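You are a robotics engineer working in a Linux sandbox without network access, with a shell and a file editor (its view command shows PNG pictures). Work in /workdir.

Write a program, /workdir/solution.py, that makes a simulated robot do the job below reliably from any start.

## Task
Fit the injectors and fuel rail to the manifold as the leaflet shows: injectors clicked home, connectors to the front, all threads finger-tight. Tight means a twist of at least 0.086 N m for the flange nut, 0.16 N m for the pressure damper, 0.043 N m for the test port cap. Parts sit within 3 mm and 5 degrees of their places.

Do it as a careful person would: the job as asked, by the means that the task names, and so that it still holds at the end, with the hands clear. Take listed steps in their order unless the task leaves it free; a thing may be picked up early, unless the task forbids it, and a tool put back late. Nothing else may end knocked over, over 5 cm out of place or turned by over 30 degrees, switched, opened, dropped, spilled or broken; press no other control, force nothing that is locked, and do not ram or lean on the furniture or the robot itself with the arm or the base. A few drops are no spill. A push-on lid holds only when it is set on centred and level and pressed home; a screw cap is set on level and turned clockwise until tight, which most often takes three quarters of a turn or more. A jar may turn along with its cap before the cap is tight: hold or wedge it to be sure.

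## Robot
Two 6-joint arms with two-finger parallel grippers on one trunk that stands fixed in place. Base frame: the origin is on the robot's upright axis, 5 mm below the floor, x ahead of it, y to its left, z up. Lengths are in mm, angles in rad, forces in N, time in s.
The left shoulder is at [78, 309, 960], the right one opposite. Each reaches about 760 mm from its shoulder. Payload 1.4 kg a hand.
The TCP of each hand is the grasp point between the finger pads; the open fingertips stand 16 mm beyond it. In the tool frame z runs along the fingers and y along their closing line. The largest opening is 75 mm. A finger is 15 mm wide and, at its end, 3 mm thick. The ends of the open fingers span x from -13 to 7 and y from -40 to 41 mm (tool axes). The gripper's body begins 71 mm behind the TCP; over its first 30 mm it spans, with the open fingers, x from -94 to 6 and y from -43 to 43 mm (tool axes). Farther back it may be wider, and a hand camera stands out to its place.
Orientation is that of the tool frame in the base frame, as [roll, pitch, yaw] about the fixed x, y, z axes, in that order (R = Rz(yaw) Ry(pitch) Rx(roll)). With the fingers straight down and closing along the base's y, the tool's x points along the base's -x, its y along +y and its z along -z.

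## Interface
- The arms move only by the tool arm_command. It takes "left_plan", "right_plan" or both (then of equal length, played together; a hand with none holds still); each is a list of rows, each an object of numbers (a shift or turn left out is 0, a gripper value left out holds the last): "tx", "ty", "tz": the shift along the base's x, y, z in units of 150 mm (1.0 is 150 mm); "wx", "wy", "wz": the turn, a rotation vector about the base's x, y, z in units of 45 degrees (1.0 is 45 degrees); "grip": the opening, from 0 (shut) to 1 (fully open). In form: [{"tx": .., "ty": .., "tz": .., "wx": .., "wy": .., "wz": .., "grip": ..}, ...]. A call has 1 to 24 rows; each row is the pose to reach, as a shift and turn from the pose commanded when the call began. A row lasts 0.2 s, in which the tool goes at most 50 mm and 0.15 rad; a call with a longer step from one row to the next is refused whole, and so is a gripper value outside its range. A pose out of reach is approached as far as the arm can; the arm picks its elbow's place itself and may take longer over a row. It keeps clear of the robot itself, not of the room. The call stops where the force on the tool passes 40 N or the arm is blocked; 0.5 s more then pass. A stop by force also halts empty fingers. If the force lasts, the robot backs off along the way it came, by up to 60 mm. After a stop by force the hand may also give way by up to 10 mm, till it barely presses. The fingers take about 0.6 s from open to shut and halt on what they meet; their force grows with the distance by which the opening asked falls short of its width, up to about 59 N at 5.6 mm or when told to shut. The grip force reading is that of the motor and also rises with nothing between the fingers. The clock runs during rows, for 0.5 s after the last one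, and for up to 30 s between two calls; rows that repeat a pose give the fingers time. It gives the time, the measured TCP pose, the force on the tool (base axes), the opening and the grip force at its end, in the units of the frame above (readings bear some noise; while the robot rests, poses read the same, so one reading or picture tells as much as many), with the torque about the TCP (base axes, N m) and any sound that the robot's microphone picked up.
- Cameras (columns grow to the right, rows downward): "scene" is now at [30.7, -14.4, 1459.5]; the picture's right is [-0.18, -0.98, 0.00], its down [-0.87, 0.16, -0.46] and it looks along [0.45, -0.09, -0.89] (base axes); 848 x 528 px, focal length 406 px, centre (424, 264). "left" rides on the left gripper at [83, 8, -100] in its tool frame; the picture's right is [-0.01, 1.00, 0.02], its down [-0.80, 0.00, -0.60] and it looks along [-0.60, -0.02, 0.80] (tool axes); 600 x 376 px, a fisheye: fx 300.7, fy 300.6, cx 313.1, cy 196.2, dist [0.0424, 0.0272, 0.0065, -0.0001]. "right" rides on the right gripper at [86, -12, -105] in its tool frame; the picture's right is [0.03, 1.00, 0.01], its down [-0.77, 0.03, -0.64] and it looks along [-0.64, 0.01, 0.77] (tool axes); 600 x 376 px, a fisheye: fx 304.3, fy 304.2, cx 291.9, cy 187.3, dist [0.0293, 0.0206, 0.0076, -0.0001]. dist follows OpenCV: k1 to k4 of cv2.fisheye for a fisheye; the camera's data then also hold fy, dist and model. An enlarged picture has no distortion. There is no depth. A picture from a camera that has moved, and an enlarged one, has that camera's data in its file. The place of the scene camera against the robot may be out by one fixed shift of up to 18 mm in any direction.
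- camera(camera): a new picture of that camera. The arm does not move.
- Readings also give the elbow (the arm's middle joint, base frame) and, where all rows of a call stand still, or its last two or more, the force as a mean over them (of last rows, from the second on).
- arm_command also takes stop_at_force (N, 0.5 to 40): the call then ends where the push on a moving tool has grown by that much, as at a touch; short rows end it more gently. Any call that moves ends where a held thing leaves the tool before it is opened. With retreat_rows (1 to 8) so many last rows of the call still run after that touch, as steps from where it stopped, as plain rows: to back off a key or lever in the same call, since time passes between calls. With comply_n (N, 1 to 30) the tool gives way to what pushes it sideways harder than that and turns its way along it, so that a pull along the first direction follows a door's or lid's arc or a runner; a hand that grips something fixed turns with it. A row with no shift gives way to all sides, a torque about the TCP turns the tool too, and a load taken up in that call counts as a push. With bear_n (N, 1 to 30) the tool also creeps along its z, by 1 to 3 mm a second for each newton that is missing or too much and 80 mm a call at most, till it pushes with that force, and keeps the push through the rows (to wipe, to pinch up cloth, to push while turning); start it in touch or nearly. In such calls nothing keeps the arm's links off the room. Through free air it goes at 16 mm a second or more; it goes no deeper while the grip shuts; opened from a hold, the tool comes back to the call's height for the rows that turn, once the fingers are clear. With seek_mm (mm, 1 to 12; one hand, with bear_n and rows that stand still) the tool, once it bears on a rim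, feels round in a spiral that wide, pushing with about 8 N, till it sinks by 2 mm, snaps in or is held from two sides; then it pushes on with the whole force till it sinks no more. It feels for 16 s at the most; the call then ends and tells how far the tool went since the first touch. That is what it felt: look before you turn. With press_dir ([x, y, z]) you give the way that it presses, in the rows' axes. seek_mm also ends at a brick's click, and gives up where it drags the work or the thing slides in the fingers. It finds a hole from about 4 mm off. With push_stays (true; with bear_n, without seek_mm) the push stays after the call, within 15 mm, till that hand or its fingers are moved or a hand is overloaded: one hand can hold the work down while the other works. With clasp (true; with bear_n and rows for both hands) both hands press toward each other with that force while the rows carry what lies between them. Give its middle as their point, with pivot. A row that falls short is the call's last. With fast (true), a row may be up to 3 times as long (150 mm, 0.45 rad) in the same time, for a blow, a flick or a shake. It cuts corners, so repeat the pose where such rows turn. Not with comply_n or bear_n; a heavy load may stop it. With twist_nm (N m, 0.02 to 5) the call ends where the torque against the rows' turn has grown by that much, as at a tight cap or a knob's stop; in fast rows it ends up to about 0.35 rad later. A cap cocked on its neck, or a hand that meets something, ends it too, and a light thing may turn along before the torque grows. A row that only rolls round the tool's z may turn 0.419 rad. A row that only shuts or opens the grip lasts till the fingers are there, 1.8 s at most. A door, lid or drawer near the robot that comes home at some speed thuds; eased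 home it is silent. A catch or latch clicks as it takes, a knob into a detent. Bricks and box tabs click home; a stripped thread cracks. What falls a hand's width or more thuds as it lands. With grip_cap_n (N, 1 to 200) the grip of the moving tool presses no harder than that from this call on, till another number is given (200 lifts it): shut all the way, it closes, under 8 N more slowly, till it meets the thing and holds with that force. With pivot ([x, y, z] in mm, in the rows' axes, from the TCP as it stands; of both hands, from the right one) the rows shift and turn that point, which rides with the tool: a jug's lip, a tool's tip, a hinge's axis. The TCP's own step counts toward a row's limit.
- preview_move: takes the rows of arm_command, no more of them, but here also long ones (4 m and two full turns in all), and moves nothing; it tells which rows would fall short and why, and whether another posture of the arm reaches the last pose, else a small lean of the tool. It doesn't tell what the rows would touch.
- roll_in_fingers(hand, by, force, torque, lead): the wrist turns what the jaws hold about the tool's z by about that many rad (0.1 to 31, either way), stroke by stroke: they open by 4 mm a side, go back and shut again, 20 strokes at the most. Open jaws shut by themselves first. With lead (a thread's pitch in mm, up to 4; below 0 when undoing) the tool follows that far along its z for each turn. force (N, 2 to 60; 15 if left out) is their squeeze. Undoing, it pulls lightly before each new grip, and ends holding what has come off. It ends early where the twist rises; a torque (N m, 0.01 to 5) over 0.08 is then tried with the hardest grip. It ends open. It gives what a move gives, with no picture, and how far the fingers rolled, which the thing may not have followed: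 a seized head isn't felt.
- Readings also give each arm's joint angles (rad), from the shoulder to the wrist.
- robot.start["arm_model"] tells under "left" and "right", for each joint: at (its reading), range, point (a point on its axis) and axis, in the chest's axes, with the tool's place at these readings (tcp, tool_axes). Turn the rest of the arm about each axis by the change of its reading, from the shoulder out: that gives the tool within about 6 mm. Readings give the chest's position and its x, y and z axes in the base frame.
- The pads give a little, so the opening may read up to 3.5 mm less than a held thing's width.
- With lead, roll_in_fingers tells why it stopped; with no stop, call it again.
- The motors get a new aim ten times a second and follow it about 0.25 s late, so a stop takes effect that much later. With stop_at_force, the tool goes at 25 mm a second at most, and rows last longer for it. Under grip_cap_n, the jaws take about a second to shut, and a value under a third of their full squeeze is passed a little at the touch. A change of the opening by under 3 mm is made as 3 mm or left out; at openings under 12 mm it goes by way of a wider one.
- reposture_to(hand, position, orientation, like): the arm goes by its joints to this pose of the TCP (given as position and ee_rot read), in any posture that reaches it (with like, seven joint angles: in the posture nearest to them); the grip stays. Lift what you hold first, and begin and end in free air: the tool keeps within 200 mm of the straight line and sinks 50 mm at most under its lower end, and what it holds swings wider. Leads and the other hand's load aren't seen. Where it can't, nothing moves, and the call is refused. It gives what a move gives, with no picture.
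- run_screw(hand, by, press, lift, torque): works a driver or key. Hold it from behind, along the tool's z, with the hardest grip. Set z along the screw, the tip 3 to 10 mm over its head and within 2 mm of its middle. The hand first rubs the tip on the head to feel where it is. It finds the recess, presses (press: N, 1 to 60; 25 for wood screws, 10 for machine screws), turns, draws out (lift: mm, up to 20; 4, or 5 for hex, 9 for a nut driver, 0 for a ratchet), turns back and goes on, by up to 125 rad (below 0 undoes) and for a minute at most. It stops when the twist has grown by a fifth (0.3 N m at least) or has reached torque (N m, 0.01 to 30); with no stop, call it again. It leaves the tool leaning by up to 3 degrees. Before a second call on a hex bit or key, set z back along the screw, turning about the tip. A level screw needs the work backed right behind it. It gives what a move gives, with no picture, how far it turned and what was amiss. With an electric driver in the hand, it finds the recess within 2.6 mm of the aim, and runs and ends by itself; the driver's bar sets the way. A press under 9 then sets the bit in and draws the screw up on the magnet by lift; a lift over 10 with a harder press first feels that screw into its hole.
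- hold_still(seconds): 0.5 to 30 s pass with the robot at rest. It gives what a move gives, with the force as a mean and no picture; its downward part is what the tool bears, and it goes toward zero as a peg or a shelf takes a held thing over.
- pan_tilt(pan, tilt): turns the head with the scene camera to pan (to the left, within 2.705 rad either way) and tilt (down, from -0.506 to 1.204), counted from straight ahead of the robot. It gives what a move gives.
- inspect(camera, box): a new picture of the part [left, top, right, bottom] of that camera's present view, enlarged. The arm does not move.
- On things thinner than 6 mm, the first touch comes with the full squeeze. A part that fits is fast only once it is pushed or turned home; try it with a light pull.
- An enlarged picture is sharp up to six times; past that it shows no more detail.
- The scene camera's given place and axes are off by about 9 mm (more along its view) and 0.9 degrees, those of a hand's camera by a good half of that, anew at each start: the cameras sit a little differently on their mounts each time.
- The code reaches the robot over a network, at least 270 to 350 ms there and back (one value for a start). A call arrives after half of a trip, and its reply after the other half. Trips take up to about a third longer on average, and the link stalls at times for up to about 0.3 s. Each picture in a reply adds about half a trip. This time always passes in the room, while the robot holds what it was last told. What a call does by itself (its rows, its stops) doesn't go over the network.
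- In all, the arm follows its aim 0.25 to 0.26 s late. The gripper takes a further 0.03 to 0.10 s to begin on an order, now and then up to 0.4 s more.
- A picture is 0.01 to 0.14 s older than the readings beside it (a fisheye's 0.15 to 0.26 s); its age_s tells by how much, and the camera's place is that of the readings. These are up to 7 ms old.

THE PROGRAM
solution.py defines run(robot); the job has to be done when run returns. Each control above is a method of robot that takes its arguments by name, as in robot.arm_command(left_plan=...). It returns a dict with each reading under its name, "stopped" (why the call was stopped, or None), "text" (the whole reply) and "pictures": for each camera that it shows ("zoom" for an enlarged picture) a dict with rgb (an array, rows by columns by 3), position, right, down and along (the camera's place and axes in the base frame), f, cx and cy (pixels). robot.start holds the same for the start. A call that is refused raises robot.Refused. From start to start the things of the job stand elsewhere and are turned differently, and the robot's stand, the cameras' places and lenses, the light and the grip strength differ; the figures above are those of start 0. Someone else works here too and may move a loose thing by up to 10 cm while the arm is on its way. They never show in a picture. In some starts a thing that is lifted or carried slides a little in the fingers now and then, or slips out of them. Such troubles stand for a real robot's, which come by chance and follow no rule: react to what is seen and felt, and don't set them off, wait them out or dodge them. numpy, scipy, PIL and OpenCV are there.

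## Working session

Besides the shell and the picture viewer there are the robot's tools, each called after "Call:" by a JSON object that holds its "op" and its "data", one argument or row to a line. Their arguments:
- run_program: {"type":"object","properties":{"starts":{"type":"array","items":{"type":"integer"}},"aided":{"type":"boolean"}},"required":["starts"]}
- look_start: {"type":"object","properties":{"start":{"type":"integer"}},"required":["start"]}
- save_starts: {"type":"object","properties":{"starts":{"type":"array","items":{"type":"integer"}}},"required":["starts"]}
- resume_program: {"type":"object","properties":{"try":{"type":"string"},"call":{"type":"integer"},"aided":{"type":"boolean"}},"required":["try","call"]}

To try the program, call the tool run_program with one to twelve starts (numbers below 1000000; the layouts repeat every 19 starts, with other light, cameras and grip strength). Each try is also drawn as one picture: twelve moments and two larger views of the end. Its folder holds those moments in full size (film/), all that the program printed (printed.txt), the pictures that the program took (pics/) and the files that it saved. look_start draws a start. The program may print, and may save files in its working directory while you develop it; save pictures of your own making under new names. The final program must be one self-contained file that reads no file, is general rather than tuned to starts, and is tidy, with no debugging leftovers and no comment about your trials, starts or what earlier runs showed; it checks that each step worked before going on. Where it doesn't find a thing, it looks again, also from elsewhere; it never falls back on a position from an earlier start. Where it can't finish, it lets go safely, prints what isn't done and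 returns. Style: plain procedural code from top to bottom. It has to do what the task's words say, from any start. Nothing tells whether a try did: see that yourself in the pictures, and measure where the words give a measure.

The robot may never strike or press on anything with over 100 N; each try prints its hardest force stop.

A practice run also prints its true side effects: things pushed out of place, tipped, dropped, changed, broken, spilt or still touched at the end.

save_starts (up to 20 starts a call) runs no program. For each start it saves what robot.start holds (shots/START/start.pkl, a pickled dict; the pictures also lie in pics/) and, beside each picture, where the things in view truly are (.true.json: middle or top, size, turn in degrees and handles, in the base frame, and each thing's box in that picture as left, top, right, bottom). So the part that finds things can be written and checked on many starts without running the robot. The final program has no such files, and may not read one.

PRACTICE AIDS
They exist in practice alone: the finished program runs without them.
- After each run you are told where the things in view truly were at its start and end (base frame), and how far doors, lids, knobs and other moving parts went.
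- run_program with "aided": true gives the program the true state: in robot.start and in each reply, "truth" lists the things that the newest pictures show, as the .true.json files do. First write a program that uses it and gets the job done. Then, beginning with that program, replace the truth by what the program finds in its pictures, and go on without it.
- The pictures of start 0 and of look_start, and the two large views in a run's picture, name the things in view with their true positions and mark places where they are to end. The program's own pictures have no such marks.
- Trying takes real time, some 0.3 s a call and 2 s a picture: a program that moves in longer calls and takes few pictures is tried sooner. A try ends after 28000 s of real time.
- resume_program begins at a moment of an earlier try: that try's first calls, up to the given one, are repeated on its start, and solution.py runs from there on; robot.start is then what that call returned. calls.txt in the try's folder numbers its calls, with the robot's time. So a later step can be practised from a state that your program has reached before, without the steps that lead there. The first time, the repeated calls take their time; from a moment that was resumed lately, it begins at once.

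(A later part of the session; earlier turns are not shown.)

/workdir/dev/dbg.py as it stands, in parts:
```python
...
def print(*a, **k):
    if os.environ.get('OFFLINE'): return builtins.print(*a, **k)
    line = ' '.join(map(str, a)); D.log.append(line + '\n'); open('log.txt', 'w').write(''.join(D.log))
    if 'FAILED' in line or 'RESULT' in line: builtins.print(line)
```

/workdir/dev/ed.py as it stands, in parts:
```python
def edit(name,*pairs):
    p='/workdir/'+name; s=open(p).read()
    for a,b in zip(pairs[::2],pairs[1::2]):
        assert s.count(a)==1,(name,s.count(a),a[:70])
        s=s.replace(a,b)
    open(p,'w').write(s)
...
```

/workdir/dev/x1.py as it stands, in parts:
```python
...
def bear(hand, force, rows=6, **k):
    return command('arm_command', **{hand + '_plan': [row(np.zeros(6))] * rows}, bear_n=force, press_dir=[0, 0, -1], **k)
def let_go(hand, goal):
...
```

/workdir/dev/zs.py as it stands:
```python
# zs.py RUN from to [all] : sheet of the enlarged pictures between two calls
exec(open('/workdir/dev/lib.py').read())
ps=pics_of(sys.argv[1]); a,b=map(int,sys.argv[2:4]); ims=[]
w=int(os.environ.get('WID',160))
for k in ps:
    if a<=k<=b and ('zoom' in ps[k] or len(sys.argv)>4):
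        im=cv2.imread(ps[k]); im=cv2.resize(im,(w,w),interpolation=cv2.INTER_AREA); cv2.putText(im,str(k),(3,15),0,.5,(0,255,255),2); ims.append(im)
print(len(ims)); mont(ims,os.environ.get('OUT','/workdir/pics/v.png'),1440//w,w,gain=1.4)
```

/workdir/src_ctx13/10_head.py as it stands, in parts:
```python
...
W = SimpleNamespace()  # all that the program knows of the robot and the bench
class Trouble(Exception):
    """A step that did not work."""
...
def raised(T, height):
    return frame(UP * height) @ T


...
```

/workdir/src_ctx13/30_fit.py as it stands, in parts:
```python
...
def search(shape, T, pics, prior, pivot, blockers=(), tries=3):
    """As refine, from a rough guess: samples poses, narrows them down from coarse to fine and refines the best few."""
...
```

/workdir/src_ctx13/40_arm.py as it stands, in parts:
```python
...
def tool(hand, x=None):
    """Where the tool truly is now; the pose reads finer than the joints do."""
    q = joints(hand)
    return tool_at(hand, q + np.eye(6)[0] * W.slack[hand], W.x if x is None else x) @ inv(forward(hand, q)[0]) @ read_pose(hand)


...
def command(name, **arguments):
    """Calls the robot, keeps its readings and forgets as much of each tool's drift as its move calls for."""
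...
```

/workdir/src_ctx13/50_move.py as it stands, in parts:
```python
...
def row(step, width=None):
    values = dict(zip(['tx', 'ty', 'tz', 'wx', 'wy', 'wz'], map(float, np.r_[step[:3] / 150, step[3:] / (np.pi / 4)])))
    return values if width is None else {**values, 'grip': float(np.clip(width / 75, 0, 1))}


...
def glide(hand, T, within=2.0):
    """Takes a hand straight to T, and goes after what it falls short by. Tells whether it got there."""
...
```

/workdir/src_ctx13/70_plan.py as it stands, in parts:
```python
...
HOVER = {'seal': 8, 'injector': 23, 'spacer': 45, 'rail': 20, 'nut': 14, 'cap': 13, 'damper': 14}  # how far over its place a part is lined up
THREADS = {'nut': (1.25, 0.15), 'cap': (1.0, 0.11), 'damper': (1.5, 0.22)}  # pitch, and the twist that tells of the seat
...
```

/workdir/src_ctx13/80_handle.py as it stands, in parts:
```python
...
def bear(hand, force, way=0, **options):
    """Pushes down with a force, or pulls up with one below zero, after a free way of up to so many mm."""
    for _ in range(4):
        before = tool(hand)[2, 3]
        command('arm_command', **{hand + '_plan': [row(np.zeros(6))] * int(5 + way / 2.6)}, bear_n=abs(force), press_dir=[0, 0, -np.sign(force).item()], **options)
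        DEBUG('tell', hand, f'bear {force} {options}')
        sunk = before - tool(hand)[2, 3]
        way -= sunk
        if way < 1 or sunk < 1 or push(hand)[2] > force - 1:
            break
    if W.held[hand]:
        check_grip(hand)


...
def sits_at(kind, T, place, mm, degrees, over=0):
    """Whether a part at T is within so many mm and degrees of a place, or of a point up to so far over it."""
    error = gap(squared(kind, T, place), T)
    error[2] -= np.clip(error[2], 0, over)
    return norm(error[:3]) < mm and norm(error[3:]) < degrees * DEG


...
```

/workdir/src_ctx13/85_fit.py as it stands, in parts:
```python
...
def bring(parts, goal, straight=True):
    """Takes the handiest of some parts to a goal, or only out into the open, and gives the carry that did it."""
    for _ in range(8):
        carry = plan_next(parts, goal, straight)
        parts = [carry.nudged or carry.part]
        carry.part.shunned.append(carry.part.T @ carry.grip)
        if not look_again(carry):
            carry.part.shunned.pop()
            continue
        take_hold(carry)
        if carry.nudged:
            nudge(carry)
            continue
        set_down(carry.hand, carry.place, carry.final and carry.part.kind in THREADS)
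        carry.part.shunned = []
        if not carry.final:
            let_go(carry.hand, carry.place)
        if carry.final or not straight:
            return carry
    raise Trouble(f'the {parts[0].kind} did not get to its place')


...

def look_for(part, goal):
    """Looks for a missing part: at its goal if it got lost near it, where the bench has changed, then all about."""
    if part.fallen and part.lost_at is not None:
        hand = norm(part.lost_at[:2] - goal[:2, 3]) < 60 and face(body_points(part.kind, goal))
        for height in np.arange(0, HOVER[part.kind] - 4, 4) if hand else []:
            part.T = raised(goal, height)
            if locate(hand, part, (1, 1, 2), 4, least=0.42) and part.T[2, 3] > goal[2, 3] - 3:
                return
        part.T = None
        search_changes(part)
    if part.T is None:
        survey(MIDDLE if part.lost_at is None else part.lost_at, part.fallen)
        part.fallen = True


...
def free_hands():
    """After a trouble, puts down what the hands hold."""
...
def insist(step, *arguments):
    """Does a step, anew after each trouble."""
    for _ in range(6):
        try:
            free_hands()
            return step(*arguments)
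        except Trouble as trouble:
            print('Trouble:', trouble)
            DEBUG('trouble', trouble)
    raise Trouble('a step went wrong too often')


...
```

View /workdir/pics/v.png

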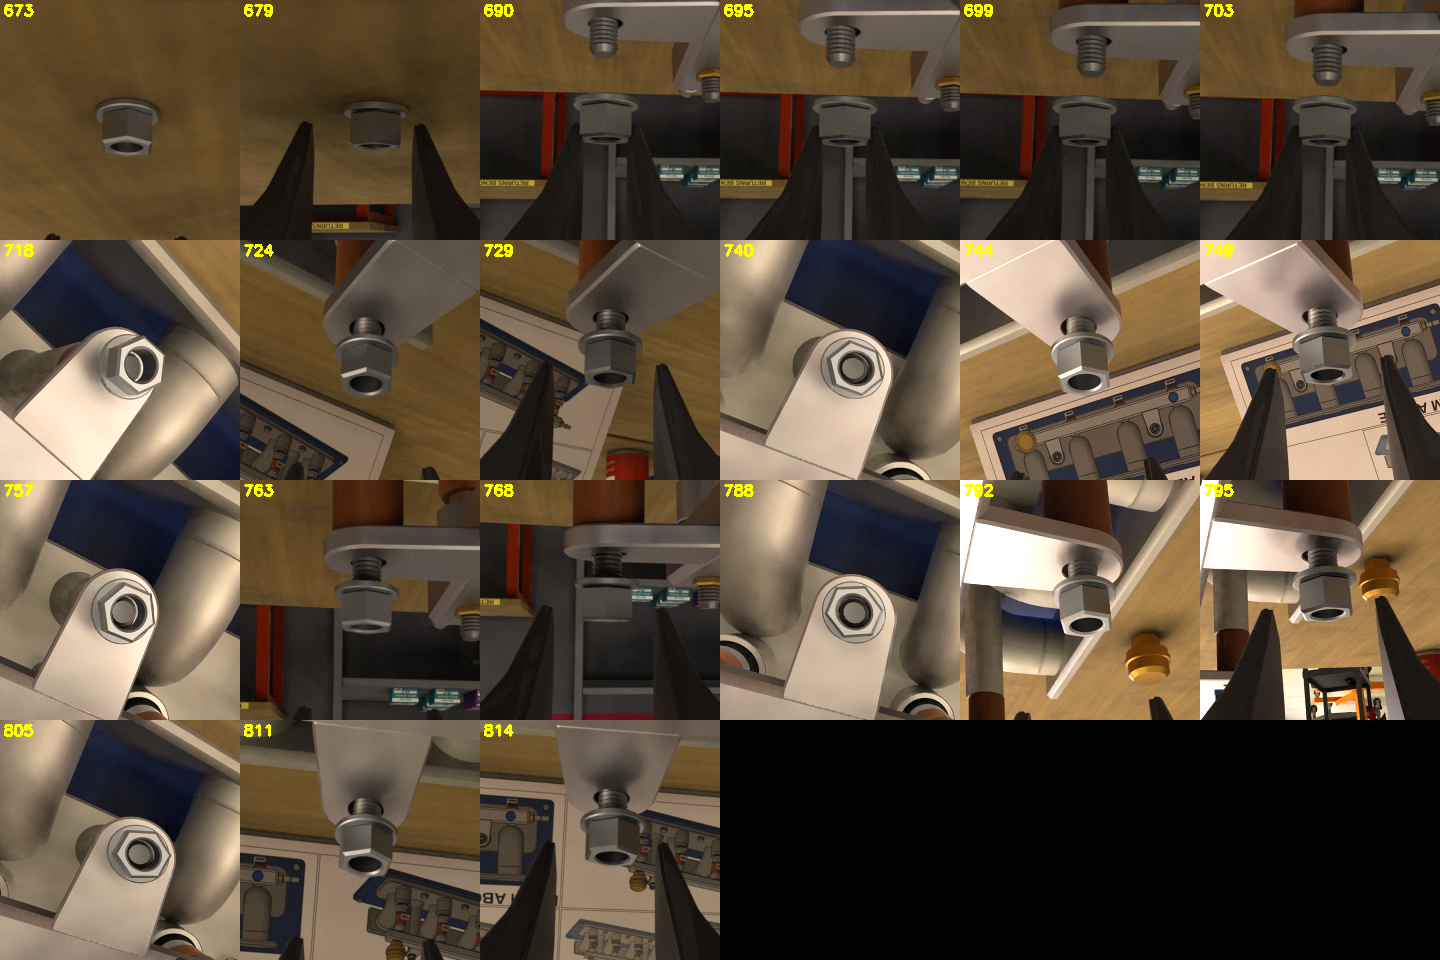

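```bash
cd /workdir && python - <<'E'
import glob,re
import numpy as np
def vec(l,key): return np.array(re.search(key+r' \[([^\]]*)\]',l).group(1).split(),float)
rows=[]
for f in sorted(glob.glob('runs/0[3-6]*/log.txt')):
    L=open(f).read().splitlines()
    for i,l in enumerate(L):
        if 'first stroke' in l:
            n=[m for m in L[i+1:i+3] if 'bear -' in m]
            if n:
                a,b=vec(l,'pad'),vec(n[0],'pad')
                rows.append((b[2]-a[2],vec(l,' F')[2],vec(n[0],' F')[2],f[5:-8],l[:6],a.round(0),re.search(r' w ([\d.]+)',n[0]).group(1)))
rows.sort(key=lambda r:r[0])
print(len(rows), np.percentile([r[0] for r in rows],[5,25,50,75,90]))
print(np.percentile([r[2] for r in rows],[5,25,50,75,90]),np.percentile([r[1] for r in rows],[5,25,50,75,90]))
for r in rows[-22:]: print('%.2f F %.1f -> %.1f'%r[:3],*r[3:])
E
```

```text
239 [0.49  1.    1.43  1.88  5.114]
[-6.3  -4.7  -3.7  -1.9  -0.78] [1.1  2.25 3.3  4.6  5.92]
5.34 F 5.3 -> -1.2 056_start206 [643]  [ 43.  77. 146.] 11.8
5.40 F 7.2 -> -0.8 035_start3 [839]  [ 36.  92. 155.] 0.0
5.49 F 4.4 -> -0.8 053_start168 [507]  [ 40.  77. 142.] 12.0
5.57 F 3.7 -> -1.1 052_start114 [1056] [ -2. 123. 159.] 13.2
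5.64 F 4.2 -> 0.0 052_start114 [1291] [ -3. 124. 156.] 13.5
5.69 F 4.4 -> -1.8 052_start133 [886]  [ 42.  78. 143.] 12.1
5.78 F 4.3 -> -1.1 056_start209 [683]  [ 38.  79. 143.] 12.2
5.89 F 4.1 -> -0.1 052_start114 [1180] [ -5. 125. 155.] 13.5
5.95 F 4.5 -> -1.5 052_start114 [1192] [ -3. 124. 155.] 13.5
5.96 F 3.3 -> -0.8 052_start133 [868]  [ 40.  75. 142.] 12.1
6.02 F 4.4 -> 0.6 052_start114 [1362] [ -4. 124. 156.] 13.5
6.04 F 3.5 -> -1.0 052_start114 [1432] [ -3. 125. 156.] 13.5
6.11 F 4.3 -> -1.8 052_start114 [1075] [ -8. 124. 159.] 13.2
6.19 F 3.6 -> -0.8 052_start114 [1256] [ -5. 126. 156.] 13.5
6.23 F 5.2 -> 0.4 056_start209 [653]  [ 38.  80. 143.] 12.2
6.50 F 5.6 -> -1.3 035_start3 [963]  [ 26. 114. 141.] 12.2
6.53 F 3.2 -> -0.7 052_start114 [1279] [ -6. 128. 157.] 13.5
6.66 F 4.7 -> -0.8 052_start133 [854]  [ 40.  76. 142.] 12.1
7.02 F 4.6 -> 0.5 035_start3 [1038] [ 43.  86. 158.] 12.2
7.12 F 3.2 -> -1.2 052_start114 [1350] [ -6. 128. 157.] 13.5
8.39 F -1.7 -> -1.2 053_start160 [995]  [  7. 127. 148.] 13.4
8.79 F 5.3 -> -1.4 035_start3 [1000] [ 30. 104. 146.] 12.2
```

```bash
cd /workdir && cat src/60_see.py | sed -n 1,200p
```

```text
# ---------------------------------------------------------------- looking

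MIDDLE = np.array([40, 0, 40.0])  # of the manifold
LANDMARKS = np.array([(x, y, 55.0) for x in (0, 90) for y in BOSSES])
SPIN = {'seal': 0.01, 'spacer': 0.01, 'cap': 0.01, 'nut': 20, 'damper': 20, 'injector': 3, 'rail': 1}  # doubt of a turn about the axis


def placed(parts):
    return [moved(SHAPES[part.kind], part.T) for part in parts if part.T is not None]


def middle_of(part, T=None):
    return apply(part.T if T is None else T, (0, 0, SIZES[part.kind][1] / 2))


def grounded(kind, T):
    """The poses T of a part, each taken up or down till the part rests on the bench."""
    return raised(T, -(T[..., 2, :3] @ SHAPES[kind]['edges'][:, 0].T).min(-1, keepdims=True) - T[..., 2, 3:])


def on_bench(part):
    return part.T[2, 3] < grounded(part.kind, part.T)[2, 3] + 3 and (part.kind != 'injector' or lean_of(part.T) > 45)


def scenery(at=np.inf):
    """The solids of all that stands on the bench, but for a part that has its middle at the given point."""
    others = [part for part in W.parts if part.T is not None and norm(middle_of(part) - at) > 6]
    return sum([shape['solids'] for shape in [MANIFOLD, moved(LEAFLET, W.leaflet)] + placed(others)], [])


def blockers(hand, without=None):
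    """All that hides things from a hand's camera, but for the manifold and the part without."""
    solids = own_hand(hand) + sum([shape['solids'] for shape in placed(part for part in W.parts if part is not without)], [])
    if W.held[hand] and W.held[hand] is not without:
        solids += moved(SHAPES[W.held[hand].kind], tool(hand) @ W.held[hand].in_hand)['solids']
    return solids


def take_bearings(hand, pivot):
    """Learns from a picture of the manifold where the hand is."""
    pic, drift, kept = snap(hand), drift_of(hand), W.P.copy()
    for doubt in (0, 5):
        W.P[drift, drift] += (doubt * DRIFT) ** 2
        if learn(lambda x: eye(hand, x), MANIFOLD, pic, pivot, blockers(hand), 0.38):
            return True
    W.P = kept
    return False


def view_poses(hand, target, farthest, floor):
    """Random poses that a hand can take, clear of all things and of the height floor, with its camera toward target."""
    azimuth, lean, tilt, right, down, distance = W.random.uniform((-np.pi, -0.7, -0.5, -0.5, -0.4, 130), (np.pi, 0.7, 0.9, 0.5, 0.05, farthest), (2500, 6)).T
    R = rz(azimuth) @ rx(lean) @ ry(-tilt) @ DOWN
    sight = apply(mount(hand), unit(np.c_[right, down, np.ones(len(R))]) * distance[:, None])
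    T = frame(target - np.einsum('nij,nj->ni', R, sight), R)
    T = T[strain(hand, T) < 1.5]
    return T[room_for(hand, carried_points(hand, 75), T, np.r_[obstacles(), [(200, 0, 400, 700, 0, floor)]]) > 12]


def shares_seen(hand, T, P, solids, wide):
    """For each of the poses T, the share of the points that a hand's camera sees, out to so wide a view."""
    carried = apply(inv(T), P).reshape(-1, 3)
    x, y, z = apply(inv(mount(hand)), carried).T
    part = W.held[hand]
    own = join(finger_shape(opening(hand)), moved(SHAPES[part.kind], part.in_hand)) if part else finger_shape(75)
    seen = (abs(x) < wide * z) & (abs(y) < 0.58 * z) & ~hidden(carried, mount(hand)[:3, 3], own['solids'] + [PALM])
    seen[seen] = ~hidden(np.tile(P, (len(T), 1))[seen], np.repeat((T @ mount(hand))[:, :3, 3], len(P), 0)[seen], solids)
    return seen.reshape(len(T), len(P)).mean(1)


def face(P, hands=None):
    """Takes a hand to where its camera sees the points well, and the manifold too. Tells which hand, if any can."""
    options = []
    for hand in hands or [hand for hand in SIDE if W.held[hand]] or W.hands:
        T = view_poses(hand, P.mean(0), 400, 80 if missing('injector') else 40)
        if len(T):
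            sight = (T @ mount(hand))[:, :3, 3] - P.mean(0)
            share = shares_seen(hand, T, P[::1 + len(P) // 25], scenery(at=P.mean(0)), 0.7)
            worth = 3 * share + shares_seen(hand, T, LANDMARKS, [], 1.2) + unit(sight)[:, 2] - norm(sight, axis=1) / 300 - 0.3 * strain(hand, T)
            options += [(worth.max(), hand, T[worth.argmax()])] * int(share.max() > 0.15)
    if not options:
        return None
    _, hand, T = max(options, key=lambda option: option[0])
    travel(hand, T, None if W.held[hand] else 75)
    take_bearings(hand, P.mean(0))
    return hand


def calibrate(hand):
    """Learns how the camera sits from its own fingers, and the joints' errors from views of the manifold. Tells whether it could."""
    T = np.concatenate([view_poses(hand, MIDDLE + (0, y, 0), 560, 110) for y in (-120, 0, 120)])
    T = T[shares_seen(hand, T, LANDMARKS, [], 1) > 0.6]
    if len(T) < 10:
        return False
    distance = norm((T @ mount(hand))[:, :3, 3] - MIDDLE, axis=1)
    views = rough_joints(hand, T[distance < max(340, np.percentile(distance, 30))])
    for width in (20, 45, 75):
        set_jaws(hand, width)
        learn(lambda x: mount(hand, x), finger_shape(opening(hand)), snap(hand, tool(hand)[:3, 3], 60 + width), np.zeros(3), [PALM])
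    bent, straight = views[views[:, 2] >= min(0.85, np.median(views[:, 2]))], views[views[:, 2] < 0.62]
    chosen = [bent[norm(bent - np.median(bent, axis=0), axis=1).argmin()]]
    for _ in range(4):
        chosen.append(bent[np.min([norm(bent - q, axis=1) for q in chosen], axis=0).argmax()])
    if len(straight):
        chosen += [straight[straight[:, 0].argmin()], straight[straight[:, 0].argmax()]]
    good = 0
    for q in chosen:
        travel(hand, q)
        good += take_bearings(hand, MIDDLE)
    return good >= 3


def close_up(hand, part, T):
    return snap(hand) if part.kind == 'rail' else snap(hand, middle_of(part, T), 50 + SIZES[part.kind][1])


def locate(hand, part, mm, lean, spin=1.0, least=0.35):
    """Fits a part that rests somewhere, within so many mm and degrees of its last place. Tells whether it is there."""
    spread = loose(mm, 0) + loose(0, (lean, lean, spin * SPIN[part.kind]), part.T[:3, :3])
    pic = close_up(hand, part, part.T)
    T, solids = grounded(part.kind, part.T) if part.kind not in ('injector', 'rail') and on_bench(part) else part.T, blockers(hand, part) + MANIFOLD['solids']
    fit = fit_kind(part.kind, T, pic, spread, middle_of(part), solids) if spin == 1 else search(SHAPES[part.kind], T, [pic], spread, middle_of(part), solids)
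    DEBUG('locate', fit, part, pic)
    if fit.quality > least and fit.count > 25:
        part.T = fit.T
        return True
    return False


def held_pose(hand):
    return tool(hand) @ W.held[hand].in_hand


def locate_in_hand(hand):
    """Fits the part that a hand holds, which may have slid from where it was gripped. Tells whether it was made out."""
    part, T = W.held[hand], tool(hand)
    shape, pic, solids = SHAPES[part.kind], close_up(hand, part, held_pose(hand)), blockers(hand, part) + MANIFOLD['solids']
    if part.kind == 'seal':  # it squashes in the grip
        across = part.gripped[1, :3]
        shape = moved(shape, frame(R=np.eye(3) - np.outer(across, across) * (1 - min(1, (opening(hand) + 0.3) / 21.9))))
    sight = np.r_[unit(PAD - mount(hand)[:3, 3]), 0, 0, 0]
    depth = np.eye(6) + {'seal': -0.85, 'nut': 1, 'cap': 0.3}.get(part.kind, 0) * np.outer(sight, sight)  # how far its size tells its distance

    def within(mm, degrees):
        spread = np.kron(np.eye(2), T[:3, :3]) @ depth @ loose((mm, 0.4, mm), (0.7, degrees, 0.7))
        spin = np.r_[0, 0, 0, held_pose(hand)[:3, 2]] * min(SPIN[part.kind], 2.5 * mm) * DEG
        return search(shape, T @ part.gripped, [pic], np.linalg.cholesky(spread @ spread.T + np.outer(spin, spin)), apply(T, PAD), solids)

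    fits = near, slid = within(1, 2), within(4, 10)
    fit = slid if slid.quality > near.quality + 0.06 else near
    if fit is slid and fit.quality > 0.3:
        part.gripped = inv(T) @ fit.T
    turn = plug_turn(fit.T, pic, solids) if part.kind == 'injector' else 0
    if abs(turn) > 4 * DEG:
        part.gripped = inv(T) @ fit.T @ frame(R=rz(turn))
        fit = within(1, 2)
    DEBUG('held', fit, part, pic, shape, fits)
    if fit.quality > 0.3 and fit.count > 25:
        part.in_hand = inv(T) @ fit.T
        return True
    return False
```

```bash
cd /workdir && python - <<'E'
import glob,re
import numpy as np
def vec(l,key): return np.array(re.search(key+r' \[([^\]]*)\]',l).group(1).split(),float)
rows=[]
for f in sorted(glob.glob('runs/0[3-6]*/log.txt')):
    L=open(f).read().splitlines()
    for i,l in enumerate(L):
        if 'first stroke' in l:
            n=[m for m in L[i+1:i+3] if 'bear -' in m]
            if n:
                a,b=vec(l,'pad'),vec(n[0],'pad')
                nxt=[m for m in L[i+2:i+7] if 'TROUBLE' in m or 'hover' in m]
                pz=vec(l,'part')[2] if 'part [' in l else 0
                rows.append((b[2]-a[2],vec(l,' F')[2],vec(n[0],' F')[2],f[5:-8],l[:6],a.round(0),pz,re.search(r' w ([\d.]+)',n[0]).group(1),nxt[0][6:55] if nxt else ''))
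rows.sort(key=lambda r:r[0])
print(np.histogram([r[0] for r in rows],np.arange(0,9,.5))[0])
for r in rows:
    if 2.1<r[0]<5.4: print('%.2f F %.1f -> %.1f'%r[:3],*r[3:])
E
```

```text
[14 44 71 58 16  1  2  1  4  3  6  7  5  3  2  0  1]
2.12 F 2.2 -> -3.6 052_start114 [740]  [ 36.  86. 150.] 140.72 12.0 
2.13 F 1.3 -> -7.1 053_start170 [1105] [  0. 129. 151.] 139.54 13.4 
2.16 F 1.3 -> -7.4 042_start69 [979]  [   3. -139.  164.] 140.52 37.0 
2.16 F 3.6 -> -4.5 043_start78 [1262] [  3. 127. 147.] 138.76 13.6 
2.17 F 1.6 -> -5.2 053_start154 [723]  [ 39.  87. 147.] 139.88 12.2 
2.20 F 4.1 -> -2.8 056_start209 [1032] [ -1. 126. 151.] 139.0 13.4 
2.22 F 3.1 -> -2.4 052_start124 [682]  [ 36.  84. 152.] 141.78 11.9 
2.25 F 3.2 -> -4.5 063_start122 [696]  [ 40.  86. 149.] 139.13 11.8 
2.27 F 2.1 -> -2.6 056_start208 [894]  [  0. 129. 151.] 138.84 13.3 
2.34 F 5.0 -> -6.1 063_start206 [536]  [ 37.  85. 153.] 141.44 11.8 
2.35 F 2.2 -> 0.0 053_start160 [693]  [ 38.  87. 150.] 139.25 12.0 
2.35 F 4.4 -> -2.5 052_start133 [1279] [ -1. 127. 150.] 139.19 13.4 
2.38 F 5.2 -> -4.5 053_start158 [904]  [   2. -136.  173.] 140.78 33.1 
2.55 F 2.9 -> -5.1 063_start75 [1002] [  2. 127. 151.] 139.0 13.6  TROUBLE the cap is not between the fingers ['fit
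3.09 F 3.8 -> -1.0 056_start206 [657]  [ 44.  74. 146.] 132.54 11.8 TROUBLE the nut does not go into its place ['fit_
3.11 F 5.0 -> -2.1 063_start182 [812]  [  -0. -133.  167.] 140.92 36.0 TROUBLE the damper is not between the fingers ['f
3.98 F 3.8 -> -1.0 056_start206 [618]  [ 43.  76. 146.] 132.53 11.8 hover err [ -4.06 -11.93  -8.58  -4.31  -0.31   0
4.09 F 4.2 -> -1.3 052_start120 [758]  [ 48. -97. 143.] 132.96 12.0 hover err [ -0.42 -12.19  -7.48  -1.38  -2.1   -0
4.38 F 3.8 -> -1.9 052_start120 [774]  [ 49. -96. 143.] 132.92 12.0 hover err [  1.43 -12.73  -8.09  -1.47  -2.28  -0
4.43 F 2.9 -> -1.9 052_start114 [1407] [ -3. 125. 156.] 144.98 13.5  hover err [-5.57 -0.87 -9.51  0.18  0.73 -0.  ]
4.49 F 4.9 -> -0.6 052_start120 [789]  [ 49. -96. 143.] 132.79 12.0 TROUBLE the nut does not go into its place ['fit_
4.73 F 3.8 -> -0.5 052_start114 [1334] [ -3. 125. 156.] 144.73 13.5  hover err [-2.12 -1.11 -9.89  1.51 -1.46 -0.01]
4.82 F 5.0 -> 0.2 052_start114 [1419] [ -2. 125. 156.] 144.64 13.5  hover err [ -3.64  -0.84 -10.49  -0.24   0.36   
4.97 F 2.7 -> -0.4 052_start114 [1207] [ -4. 124. 155.] 144.37 13.5  TROUBLE the cap does not go into its place ['fit
5.11 F 5.2 -> -0.9 043_start90 [744]  [ 47.  82. 142.] 131.83 12.0 hover err [  0.76  -8.77 -10.22   4.93  -1.17  -0
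5.13 F 4.8 -> -1.0 056_start209 [671]  [ 36.  79. 143.] 133.1 12.2 hover err [-9.33 -4.52 -8.84 -1.42 -0.26 -0.  ]
5.17 F 2.8 -> 0.3 052_start114 [1045] [ -2. 125. 156.] 144.3 13.5  hover err [-3.81 -2.87 -7.13  0.39  0.61  0.  ]
5.34 F 5.3 -> -1.2 056_start206 [643]  [ 43.  77. 146.] 132.03 11.8 hover err [-0.08 -9.92 -3.73 -2.97 -0.84  0.04]
```

```bash
cd /workdir && grep -n "clicked" src/*.py dev/dbg*.py | cut -c1-170 && sed -i 's/\bclicked\b/fast/g' src/*.py && python - <<'E'
exec(open('/workdir/dev/ed.py').read())
edit('src/80_handle.py', "[row(np.zeros(6))] * int(5 + way / 2.6)}, bear_n", "[row(np.zeros(6))] * rows}, bear_n",
"""        before = tool(hand)[2, 3]
        command('arm_command', **{hand + '_plan': [row(np.zeros(6))] * rows}""", """        before, rows = tool(hand)[2, 3], min(24, int(5 + way / 2.6))
        command('arm_command', **{hand + '_plan': [row(np.zeros(6))] * rows}""",
"""    before = tool(hand)
    bear(hand, -3)
    if tool(hand)[2, 3] < before[2, 3] + 2.5:
        return True
    glide(hand, raised(before, 12), 3)
""", """    before, W.held[hand].fast = tool(hand), True
    for way, play in ((0, 2), (13, 5.5)):  # a longer pull tells a free part from an arm that gives
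        bear(hand, -3, way)
        if tool(hand)[2, 3] < before[2, 3] + play:
            return True
    glide(hand, raised(before, 12), 3)
""")
edit('src/85_fit.py', """            look_for(part, goal)
    parts = [part for part in W.parts if part.kind == kind and part.T is not None and not part.home]
    if not parts:
        raise Trouble(f'no {kind} is to be found')
""", """            look_for(part, goal)
    parts = [part for part in W.parts if part.kind == kind and part.T is not None and not part.home]
    if not parts:
        raise Trouble(f'no {kind} is to be found')
    for part in parts:
        if kind in THREADS and part.fast and sits_at(kind, part.T, goal, 2, 6, HOVER[kind] - 6):  # it stayed on its thread as the fingers slid off
            return part
""")
E
sed -i 's/\bclicked\b/fast/g' dev/dbg.py; grep -n "def restore" -A22 dev/dbg.py; ./mk.sh "DEADLINE=6000"
```

```text
src/40_arm.py:147:        held.clicked |= 'snap' in W.reading['text']
src/80_handle.py:57:        if more < 0.5 or norm(moved_by[:3]) > 35 or norm(moved_by[3:]) > 6 * DEG or (part and part.clicked):
src/80_handle.py:140:    part.clicked = False
src/85_fit.py:27:    if not W.held[hand].clicked:
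src/85_fit.py:155:    W.parts = [SimpleNamespace(kind=kind, T=None, lost_at=None, fallen=False, home=False, clicked=False, shunned=[]) for kind, _ in JOB]
dev/dbg.py:74:    W.slack = {'left': 0, 'right': 0}; W.leeway = dict.fromkeys(SHAPES, 1); W.leaflet = frame((300, 0, 0)); W.before = W.after = None; vars(W).update(state)
72:def restore(robot, path):
73-    state, D.calls, D.n = pickle.load(open(path, 'rb'))
74-    W.slack = {'left': 0, 'right': 0}; W.leeway = dict.fromkeys(SHAPES, 1); W.leaflet = frame((300, 0, 0)); W.before = W.after = None; vars(W).update(state); [vars(p).update({'shunned': [], 'lost_at': None, 'fallen': False, 'fast': False, **vars(p)}) for p in getattr(W, 'parts', [])]; W.robot = Counting(robot); D.M = state.get('true_M')
75-    if len(W.x) == 82:
76-        keep = np.r_[0:46, 48:84]; x, P = np.zeros(86), np.diag(STATE_SPREAD ** 2); x[keep] = W.x; P[np.ix_(keep, keep)] = W.P; W.x, W.P = x, P
77-def tell(hand, label=''):
78-    r = W.reading; T = tool(hand)
79-    say(label, 'pad', apply(T, PAD), 'F', bench()[:3, :3].T @ r[hand + '_ft_force'], 'tq', np.array(r[hand + '_ft_torque']), 'w', opening(hand), 'g', r[hand + '_grip_force'],
80-        *(['part', (T @ W.held[hand].in_hand)[:3, 3], 'axis', np.degrees((T @ W.held[hand].in_hand)[:2, 2])] if W.held[hand] else []))
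81-KINDS = {'injector seal': 'seal', 'rail spacer': 'spacer', 'flange nut': 'nut', 'test port cap': 'cap', 'pressure damper': 'damper', 'orange injector': 'injector', 'fuel rail': 'rail'}
82-def true_bench(truth):
83-    rail = [t for t in truth if t['name'] == 'fuel rail'][0]
84-    A = rz(np.radians(rail['yaw'] + 90)); O = np.array(rail['centre'], float); O[2] = rail['foot_top_z'][0] - 5
85-    return frame(O + A @ [86.6, -5.2, 0], A)
86-def true_parts(truth, M):
87-    parts = []
88-    for t in truth:
89-        if t['name'] in KINDS:
90-            kind = KINDS[t['name']]; p = apply(inv(M), t['centre']); yaw = np.radians(t['yaw']) - heading(M[:3, 0])
91-            T = frame((*p[:2], 0), rz(yaw + (np.pi / 6 if kind == 'nut' else 0)))
92-            if kind == 'rail': T = frame(RAIL_STAND)
93-            if kind == 'injector':
94-                R = rz(yaw - np.pi / 2); T = frame(np.r_[p[:2], 4.5] - R @ [8, 0, 0], R)
2348 solution.py
```

```bash
cd /workdir && python - <<'E'
exec(open('/workdir/dev/ed.py').read())
edit('src/85_fit.py', """    for _ in range(6):
        try:
            free_hands()""", """    for _ in range(8):
        try:
            free_hands()""")
E
./mk.sh "DEADLINE=6000"
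```

```text
2348 solution.py
```

Call:
{"op": "run_program", "data": {
  "starts": [255,259,262,263],
  "aided": true
}}

```text
start 255: the program ran to its end; ended at 2259 s after 1167 calls; force stops 0; side effects: none; picture: runs/070_start255/film.png
truly, at the start (base frame, mm): injector seal middle [405.0, -382.0, 747.0], turned -121.0 degrees; injector seal middle [433.0, 222.0, 747.0], turned 111.0 degrees; injector seal middle [348.0, 357.0, 747.0], turned 163.0 degrees; injector seal middle [382.0, 296.0, 747.0], turned -119.0 degrees; fuel rail middle [405.0, -87.0, 769.0], turned -87.0 degrees; rail spacer middle [781.0, -357.0, 753.0], turned 79.0 degrees; rail spacer middle [462.0, -362.0, 753.0], turned -106.0 degrees; orange injector middle [389.0, 143.0, 751.0], turned 7.0 degrees; orange injector middle [472.0, 165.0, 783.0], turned -169.0 degrees; orange injector middle [515.0, 167.0, 783.0], turned -151.0 degrees; orange injector middle [563.0, 170.0, 783.0], turned -165.0 degrees; flange nut middle [348.0, 170.0, 746.0], turned -129.0 degrees; flange nut middle [664.0, -119.0, 746.0], turned -1.0 degrees; pressure damper middle [694.0, -275.0, 760.0], turned -163.0 degrees
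truly, at the end (base frame, mm): injector seal middle [499.0, -219.0, 795.0], turned -92.0 degrees; injector seal middle [494.0, -132.0, 795.0], turned 49.0 degrees; injector seal middle [484.0, 44.0, 795.0], turned 102.0 degrees; injector seal middle [489.0, -44.0, 795.0], turned 161.0 degrees; fuel rail middle [510.0, -72.0, 864.0], turned -87.0 degrees; rail spacer middle [534.0, -174.0, 857.0], turned 100.0 degrees; orange injector middle [491.0, -220.0, 818.0], turned -87.0 degrees; orange injector middle [481.0, -44.0, 818.0], turned -87.0 degrees; orange injector middle [475.0, 44.0, 818.0], turned -87.0 degrees; orange injector middle [486.0, -132.0, 818.0], turned -87.0 degrees; flange nut middle [524.0, 2.0, 881.0], turned -115.0 degrees; flange nut middle [535.0, -173.0, 881.0], turned 106.0 degrees; pressure damper middle [499.0, -224.0, 898.0], turned -97.0 degrees; test port cap middle [484.0, 42.0, 887.0], turned 86.0 degrees
[1167] RESULT home 15 real 2548 cpu 233 robot 2258.0 troubles 0

start 259: the program ran to its end; ended at 2115 s after 1205 calls; force stops 0; side effects: none; picture: runs/070_start259/film.png
truly, at the start (base frame, mm): injector seal middle [483.0, 380.0, 741.0], turned 178.0 degrees; injector seal middle [415.0, 367.0, 741.0], turned -6.0 degrees; injector seal middle [650.0, 465.0, 741.0], turned 132.0 degrees; injector seal middle [402.0, -267.0, 741.0], turned -73.0 degrees; fuel rail middle [429.0, 67.0, 763.0], turned -88.0 degrees; rail spacer middle [449.0, -183.0, 747.0], turned -21.0 degrees; rail spacer middle [557.0, -279.0, 747.0], turned 9.0 degrees; orange injector middle [453.0, 315.0, 777.0], turned -158.0 degrees; orange injector middle [500.0, 317.0, 777.0], turned -170.0 degrees; orange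 injector middle [544.0, 318.0, 777.0], turned -152.0 degrees; orange injector middle [592.0, 321.0, 777.0], turned -166.0 degrees; flange nut middle [503.0, 482.0, 740.0], turned -72.0 degrees; flange nut middle [510.0, -300.0, 740.0], turned 160.0 degrees; pressure damper middle [650.0, -54.0, 754.0], turned -97.0 degrees
truly, at the end (base frame, mm): injector seal middle [514.0, 108.0, 789.0], turned 138.0 degrees; injector seal middle [517.0, 21.0, 789.0], turned -65.0 degrees; injector seal middle [510.0, 196.0, 789.0], turned 102.0 degrees; injector seal middle [521.0, -67.0, 789.0], turned -102.0 degrees; fuel rail middle [534.0, 80.0, 858.0], turned -88.0 degrees; rail spacer middle [551.0, 153.0, 851.0], turned 10.0 degrees; orange injector middle [502.0, 196.0, 812.0], turned -86.0 degrees; orange injector middle [509.0, 20.0, 812.0], turned -86.0 degrees; orange injector middle [512.0, -68.0, 812.0], turned -87.0 degrees; orange injector middle [505.0, 108.0, 812.0], turned -87.0 degrees; flange nut middle [550.0, 154.0, 875.0], turned -39.0 degrees; flange nut middle [557.0, -22.0, 875.0], turned -50.0 degrees; pressure damper middle [520.0, -72.0, 892.0], turned -70.0 degrees; test port cap middle [511.0, 194.0, 881.0], turned 111.0 degrees
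[1205] RESULT home 15 real 2504 cpu 223 robot 2114.4 troubles 1

start 262: the program ran to its end; ended at 1881 s after 971 calls; force stops 0; side effects: none; picture: runs/070_start262/film.png
truly, at the start (base frame, mm): injector seal middle [357.0, 390.0, 744.0], turned -3.0 degrees; injector seal middle [446.0, -245.0, 744.0], turned -148.0 degrees; injector seal middle [591.0, 235.0, 744.0], turned -1.0 degrees; fuel rail middle [295.0, 5.0, 767.0], turned -92.0 degrees; rail spacer middle [293.0, -226.0, 751.0], turned 136.0 degrees; orange injector middle [336.0, 252.0, 780.0], turned -162.0 degrees; orange injector middle [384.0, 251.0, 780.0], turned -174.0 degrees; orange injector middle [427.0, 249.0, 780.0], turned -156.0 degrees; orange injector middle [473.0, 310.0, 757.0], turned 1.0 degrees; flange nut middle [340.0, -334.0, 744.0], turned -50.0 degrees; pressure damper middle [309.0, -436.0, 757.0], turned 144.0 degrees; test port cap middle [412.0, -231.0, 747.0], turned 9.0 degrees
truly, at the end (base frame, mm): injector seal middle [385.0, 129.0, 792.0], turned -53.0 degrees; injector seal middle [377.0, -135.0, 793.0], turned -84.0 degrees; injector seal middle [383.0, 41.0, 793.0], turned 149.0 degrees; injector seal middle [380.0, -46.0, 793.0], turned -90.0 degrees; fuel rail middle [401.0, 12.0, 862.0], turned -92.0 degrees; rail spacer middle [416.0, -92.0, 855.0], turned -168.0 degrees; rail spacer middle [423.0, 84.0, 855.0], turned 175.0 degrees; orange injector middle [377.0, 130.0, 816.0], turned -93.0 degrees; orange injector middle [374.0, 42.0, 816.0], turned -92.0 degrees; orange injector middle [372.0, -46.0, 816.0], turned -92.0 degrees; orange injector middle [369.0, -135.0, 816.0], turned -88.0 degrees; flange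 nut middle [417.0, -92.0, 879.0], turned 94.0 degrees; flange nut middle [422.0, 84.0, 879.0], turned -134.0 degrees; pressure damper middle [377.0, -139.0, 895.0], turned -73.0 degrees; test port cap middle [385.0, 127.0, 885.0], turned -174.0 degrees
[971] RESULT home 15 real 2182 cpu 170 robot 1880.8 troubles 0

start 263: the program ran to its end; ended at 2004 s after 1057 calls; force stops 0; side effects: none; picture: runs/070_start263/film.png
truly, at the start (base frame, mm): injector seal middle [415.0, 316.0, 753.0], turned -52.0 degrees; injector seal middle [656.0, 145.0, 753.0], turned 106.0 degrees; injector seal middle [628.0, 310.0, 753.0], turned 20.0 degrees; injector seal middle [389.0, -374.0, 753.0], turned 1.0 degrees; fuel rail middle [399.0, 13.0, 776.0], turned -90.0 degrees; rail spacer middle [613.0, -396.0, 760.0], turned -62.0 degrees; rail spacer middle [329.0, 9.0, 760.0], turned 176.0 degrees; orange injector middle [431.0, 261.0, 789.0], turned -160.0 degrees; orange injector middle [479.0, 261.0, 789.0], turned -172.0 degrees; orange injector middle [523.0, 261.0, 789.0], turned -154.0 degrees; orange injector middle [570.0, 262.0, 789.0], turned -168.0 degrees; flange nut middle [326.0, -323.0, 752.0], turned 59.0 degrees; pressure damper middle [429.0, -289.0, 766.0], turned 28.0 degrees; test port cap middle [542.0, -258.0, 755.0], turned -27.0 degrees
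truly, at the end (base frame, mm): injector seal middle [485.0, 140.0, 801.0], turned -93.0 degrees; injector seal middle [485.0, -36.0, 801.0], turned 89.0 degrees; injector seal middle [485.0, 52.0, 801.0], turned -11.0 degrees; injector seal middle [486.0, -124.0, 801.0], turned 1.0 degrees; fuel rail middle [505.0, 23.0, 871.0], turned -90.0 degrees; orange injector middle [476.0, 140.0, 824.0], turned -89.0 degrees; orange injector middle [477.0, -36.0, 824.0], turned -90.0 degrees; orange injector middle [477.0, 52.0, 824.0], turned -88.0 degrees; orange injector middle [478.0, -124.0, 824.0], turned -89.0 degrees; flange nut middle [524.0, -80.0, 887.0], turned -126.0 degrees; flange nut middle [523.0, 96.0, 887.0], turned 78.0 degrees; pressure damper middle [486.0, -128.0, 904.0], turned 97.0 degrees; test port cap middle [485.0, 138.0, 893.0], turned 93.0 degrees
[1057] RESULT home 15 real 2320 cpu 151 robot 2003.1 troubles 0
```

```bash
cd /workdir; for s in 255 259 262 263; do echo == $s; grep -E "TROUBLE|first stroke|bear -3" runs/070_start$s/log.txt | cut -c1-112; done
```

```text
== 255
[630] first stroke pad [ 40.86  85.61 151.77] F [-5.78 -3.41  2.6 ] tq [ 0.   -0.07  0.06] w 11.8 g 50.9 part [ 
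[631] bear -3 {} pad [ 39.96  87.02 154.29] F [-1.65 -2.92 -5.3 ] tq [-0.05  0.    0.02] w 11.8 g 51.7 part [ 37
[632] bear -3 {} pad [ 39.96  87.02 154.29] F [-1.99 -1.8  -6.4 ] tq [-0.04  0.03  0.02] w 11.8 g 51.1 part [ 37
[786] first stroke pad [ 38.4  -88.78 149.1 ] F [-4.27 -1.29  2.4 ] tq [-0.08  0.02  0.02] w 11.8 g 51.7 part [ 
[787] bear -3 {} pad [ 38.61 -88.78 150.8 ] F [-4.21 -0.09 -2.9 ] tq [0.   0.02 0.01] w 11.8 g 51.2 part [ 38.79
[999] first stroke pad [ -0.2  127.67 150.05] F [-3.89  2.39  3.4 ] tq [ 0.   -0.1   0.04] w 13.3 g 51.1 part [ 
[1000] bear -3 {} pad [  0.76 128.26 151.42] F [-2.27  0.71 -4.5 ] tq [-0.01  0.07  0.04] w 13.3 g 50.9 part [  
[1096] first stroke pad [   1.06 -138.5   162.93] F [-4.16 -1.19  3.3 ] tq [ 0.04 -0.02  0.06] w 37.0 g 47.8 par
[1097] bear -3 {} pad [   1.12 -136.95  164.17] F [-3.27 -1.24 -2.6 ] tq [ 0.   -0.02  0.02] w 37.0 g 48.0 part 
== 259
[277] TROUBLE the injector could not be lined up ['fetch_early:2047', 'bring:1986', 'nudge:1948', 'line_up:1815'
[751] first stroke pad [ 38.16  86.96 148.66] F [ 3.57 -0.76  6.8 ] tq [0.11 0.14 0.09] w 12.1 g 30.8 part [ 38.
[752] bear -3 {} pad [ 38.43  87.46 149.86] F [-3.73  1.57 -2.3 ] tq [-0.07 -0.04  0.03] w 12.1 g 30.7 part [ 38
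[898] first stroke pad [ 39.06 -90.3  147.83] F [-5.81 -2.24  2.6 ] tq [-0.01  0.04  0.07] w 12.1 g 31.2 part [ 
[899] bear -3 {} pad [ 37.79 -87.6  149.65] F [ 0.28 -0.51 -2.9 ] tq [0.01 0.1  0.04] w 12.1 g 31.5 part [ 37.28
[1049] first stroke pad [  0.88 128.39 150.25] F [-5.41 -0.06  3.5 ] tq [ 0.01 -0.09  0.03] w 13.4 g 31.2 part [
[1050] bear -3 {} pad [  1.06 128.46 151.69] F [-4.17  0.69 -2.7 ] tq [ 0.02 -0.07  0.03] w 13.4 g 30.9 part [  
[1140] first stroke pad [   0.55 -137.67  162.29] F [-6.48 -3.91  3.8 ] tq [ 0.18 -0.03  0.08] w 37.4 g 52.7 par
[1141] bear -3 {} pad [  -0.04 -136.57  163.97] F [ 2.47  1.49 -3.7 ] tq [-0.01  0.02  0.02] w 37.4 g 51.9 part 
== 262
[520] first stroke pad [ 38.65  88.48 147.69] F [ 2.99 -2.7   5.7 ] tq [0.   0.06 0.01] w 12.2 g 30.1 part [ 38.
[521] bear -3 {} pad [ 38.34  88.39 148.92] F [ 3.98 -2.37  0.2 ] tq [-0.01 -0.04  0.02] w 12.2 g 31.1 part [ 38
[657] first stroke pad [ 37.35 -87.1  148.87] F [2.05 1.57 5.3 ] tq [-0.09 -0.02  0.03] w 12.2 g 30.3 part [ 37.
[658] bear -3 {} pad [ 37.53 -87.1  149.66] F [-3.76 -1.42 -6.3 ] tq [-0.02  0.02  0.02] w 12.2 g 30.9 part [ 37
[825] first stroke pad [  0.86 129.2  151.33] F [ 1.28 -2.36  5.2 ] tq [ 0.05  0.01 -0.03] w 13.5 g 30.9 part [ 
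[826] bear -3 {} pad [  0.96 129.32 152.14] F [-2.16  1.63 -3.5 ] tq [ 0.   -0.06 -0.02] w 13.5 g 31.4 part [  0
[908] first stroke pad [   1.26 -135.48  160.61] F [-0.58 -0.72  3.8 ] tq [-0.03  0.07  0.08] w 37.0 g 51.6 part
[909] bear -3 {} pad [   1.52 -135.57  161.27] F [-0.5   0.08 -2.6 ] tq [ 0.2  -0.1   0.07] w 37.0 g 51.2 part [
== 263
[570] first stroke pad [ 36.91  90.49 147.86] F [-4.7   1.91  3.3 ] tq [ 0.03 -0.01  0.05] w 12.0 g 31.2 part [ 
[571] bear -3 {} pad [ 38.3   93.05 149.26] F [ 4.2  -0.61  0.3 ] tq [0.06 0.06 0.06] w 12.0 g 31.1 part [ 39.29
[722] first stroke pad [ 39.76 -90.19 149.43] F [-4.1 -1.8  2.9] tq [-0.01  0.06  0.01] w 12.1 g 30.8 part [ 39.
[723] bear -3 {} pad [ 39.72 -89.28 150.86] F [-1.3 -2.2 -4.7] tq [-0.02  0.09  0.04] w 12.1 g 31.1 part [ 39.15
[901] first stroke pad [  0.82 127.9  150.54] F [ 3.7 -0.4  7.9] tq [0.01 0.07 0.05] w 13.4 g 32.1 part [  1.19 
[902] bear -3 {} pad [  1.08 127.96 151.39] F [-3.5 -0.1 -5.9] tq [-0.09  0.13  0.  ] w 13.4 g 31.5 part [  1.4 
[993] first stroke pad [   0.32 -137.36  161.72] F [-3.3 -2.1  3.1] tq [-0.17  0.24  0.03] w 36.8 g 52.8 part [ 
[994] bear -3 {} pad [   0.41 -136.46  162.75] F [-3.6 -2.5 -4.4] tq [ 0.12 -0.27  0.08] w 36.8 g 52.8 part [   
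```

```bash
cd /workdir && for s in 262 263; do awk '{printf "%s ", substr($4,1,1)}' runs/069_start$s/calls.txt | tr -d ' ' | fold -w 100 | cat -n; done; WID=144 python dev/zs.py 069_start262 60 330; OUT=pics/v2.png WID=144 python dev/zs.py 069_start262 980 1163;  OUT=pics/v3.png WID=144 python dev/zs.py 069_start263 560 900
```

```text
     1	aaaciaiaiaiacacaacacaacaiaiaiaaacacaacacacaaiiiiiiiiiiiiiiiiaaciaaaciaaaciaaiaaciaaaaaaiaaaaaaaaacia
     2	aciaaaciaaiaciaaaaaaaaaiaaaaaaaaciaaciaaaaciaaciaaaaciaaaaaciaaiaaciaacacacaaaaaaaaciaciaiaaciaaciaa
     3	acaacaaaaaaaaaaaaciaaaciaaaciaiaaciaaaaaaaiaaaaaaaaaciaaaaciaaaaaciaiiiiiiiaaciaaaaiaaaaaciaaaciaaci
     4	aaaaaaaaaaciaiaciaaiaaaaaciaaciaaaaaaaaciaiaciaaaiaaaaaciaaciaaaaaaaaaciaiaciaciaaaiaaaaaaciaaaaciaa
     5	ciaaaciaaaaaaaaaaaciaiaaaciaaaaiaaaaaaaciaaciaaciaaaaciaiaaciaacaacacaaaaaciaaaciaciaaaaciaiaaccaaca
     6	aaaaccaaaccaaaaccaaaaccaiaaciaaaaaaaaaaiaaaaaaaciaaaciaaaaaaciaciaaaaaaaaaaaaaaaaaaaaaciaaaaaaaaaaaa
     7	aaaaaaaaaaciaaaaaaaaaaaaaaaaaaaaaaciaaaaaaaaaaaaaaaaaaaciaaaaaaaiaaciaaaaaaiaaaaaaaaaciaaaciaaciaaaa
     8	aaciaciaaaaaaaaaaaaaaaaaaaaaaaciaaaaaaaaaaaaaaaaaaaaaaciaaaaaaaaaaaaaaaaaaaaaaciaaaaaaaaaaaaaaaaaaaa
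     9	ciaaaaaaaaiaciaaaaaaiaaaaaaaciaaaciaaaciaaaaaciaaaciaaaaaaaiaaaaaaciaaciaaaaaaaciaciaaaaaaaaaaaaaaaa
    10	aaaaaaciaaaaaaaaaaaaaaaaaaaaaciaaaaaaaiaaciaaaiaaaaaiiiiiiiiiiiiaaciaciaaciaaaiaaaiiiiiiiiiiiiaaciac
    11	iaaciaaiaaaaaaaaaaaciaciaaciaciaaiaaaaaaaaaaaaaaciaaciaaiaaaaaciaaaciaaaaaciaciaaiaaaaaaciaaaciaaaci
    12	aaaaaaciaciaaaaaaaaaaaaaaaaaaaaaaciaaaaaaaaaaaaaaaaaaaciaaaaaaa     1	aaciaiaiaiacacaacacacacacaiaiaiaaacacaacacacacacaiiiiiiiiiiiiiiiiaaciaaiaaciaaaaaiaaaaaaaaciaaciaaaa
     2	ciaaaciaiaciaaaaaaaaiaaaaaaaaaciaaaciaciaaaaciaiaciaaciaaaaiaaaaaciaaciaaaciaiaaciaaaaaaiaaaaaaciaaa
     3	aciaaciaaaaciaiiiiiiiaciaaiaaaaaciaaciaaaciaciaaaaaaaaaciaiaciaaiaaaaaciaciaciaaaaaaaaciaiaciaaaiaaa
     4	aaaciaaaciaaaaciaaaaciaaaaciaaaaaaaaciaiaciaaaaiaaaaaaaaaaciaaaciaaaaciaaaaciaaaaaaaaaaciaaiaaciaaia
     5	aaaaciaciaaaaciaaciaaciaaaaciaiaaciaaiaaaaaaaciaaciaciaaaaciaaaaciaiaaccaaacaaaaaaaaaaccaaccaaaaacca
     6	iaaciacaaaacaaaaaaaaaciaciaaaaaciaaciaaaaiaaaaaaaaaaciaaciaaaaiaaaaaaaaaaciaciaaaaaaaaaaaaaaaaaciaaa
     7	aaaaaaaaaaaaaciaaaaaaaaaaaaaaaciaaaaaaaaaaaaaaaaciaaaaaaaaaaaaaaaciaaaaaaaaaaaciaaaaaaaaiaaciaaaaaai
     8	aaaaaaciaciaaaaaaciaciaaaaaaaaaaaaaaaaciaaaaaaaaaaaaaaaaciaaaaaaaaaaaaaaaciaaaaaaaaaaaaaaaciaaaaaaaa
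     9	aaaaaaaciaaaaaaaaaaciaaaaaaaaiaciaaaaaaiaaaaaaaaaciaciaaciaaciaaciaaaaaciaaaciaaaaaiaaaaaaaaciaciaaa
    10	aaaciaciaaaaaaaaaaaaaaaaaaaciaaaaaaaaaaaaaaaaciaaaaaaaaaaaaaaaaciaaaaaaaiaaciaaiaaaaaaaaaciaaaaciaac
    11	iaaaaaaciaciaaaaaaaaaaaaaaaaaciaaaaaaaaaaaaaaaaciaaaaaaaaaaaaaaaciaaaaaaa52
36
35
```

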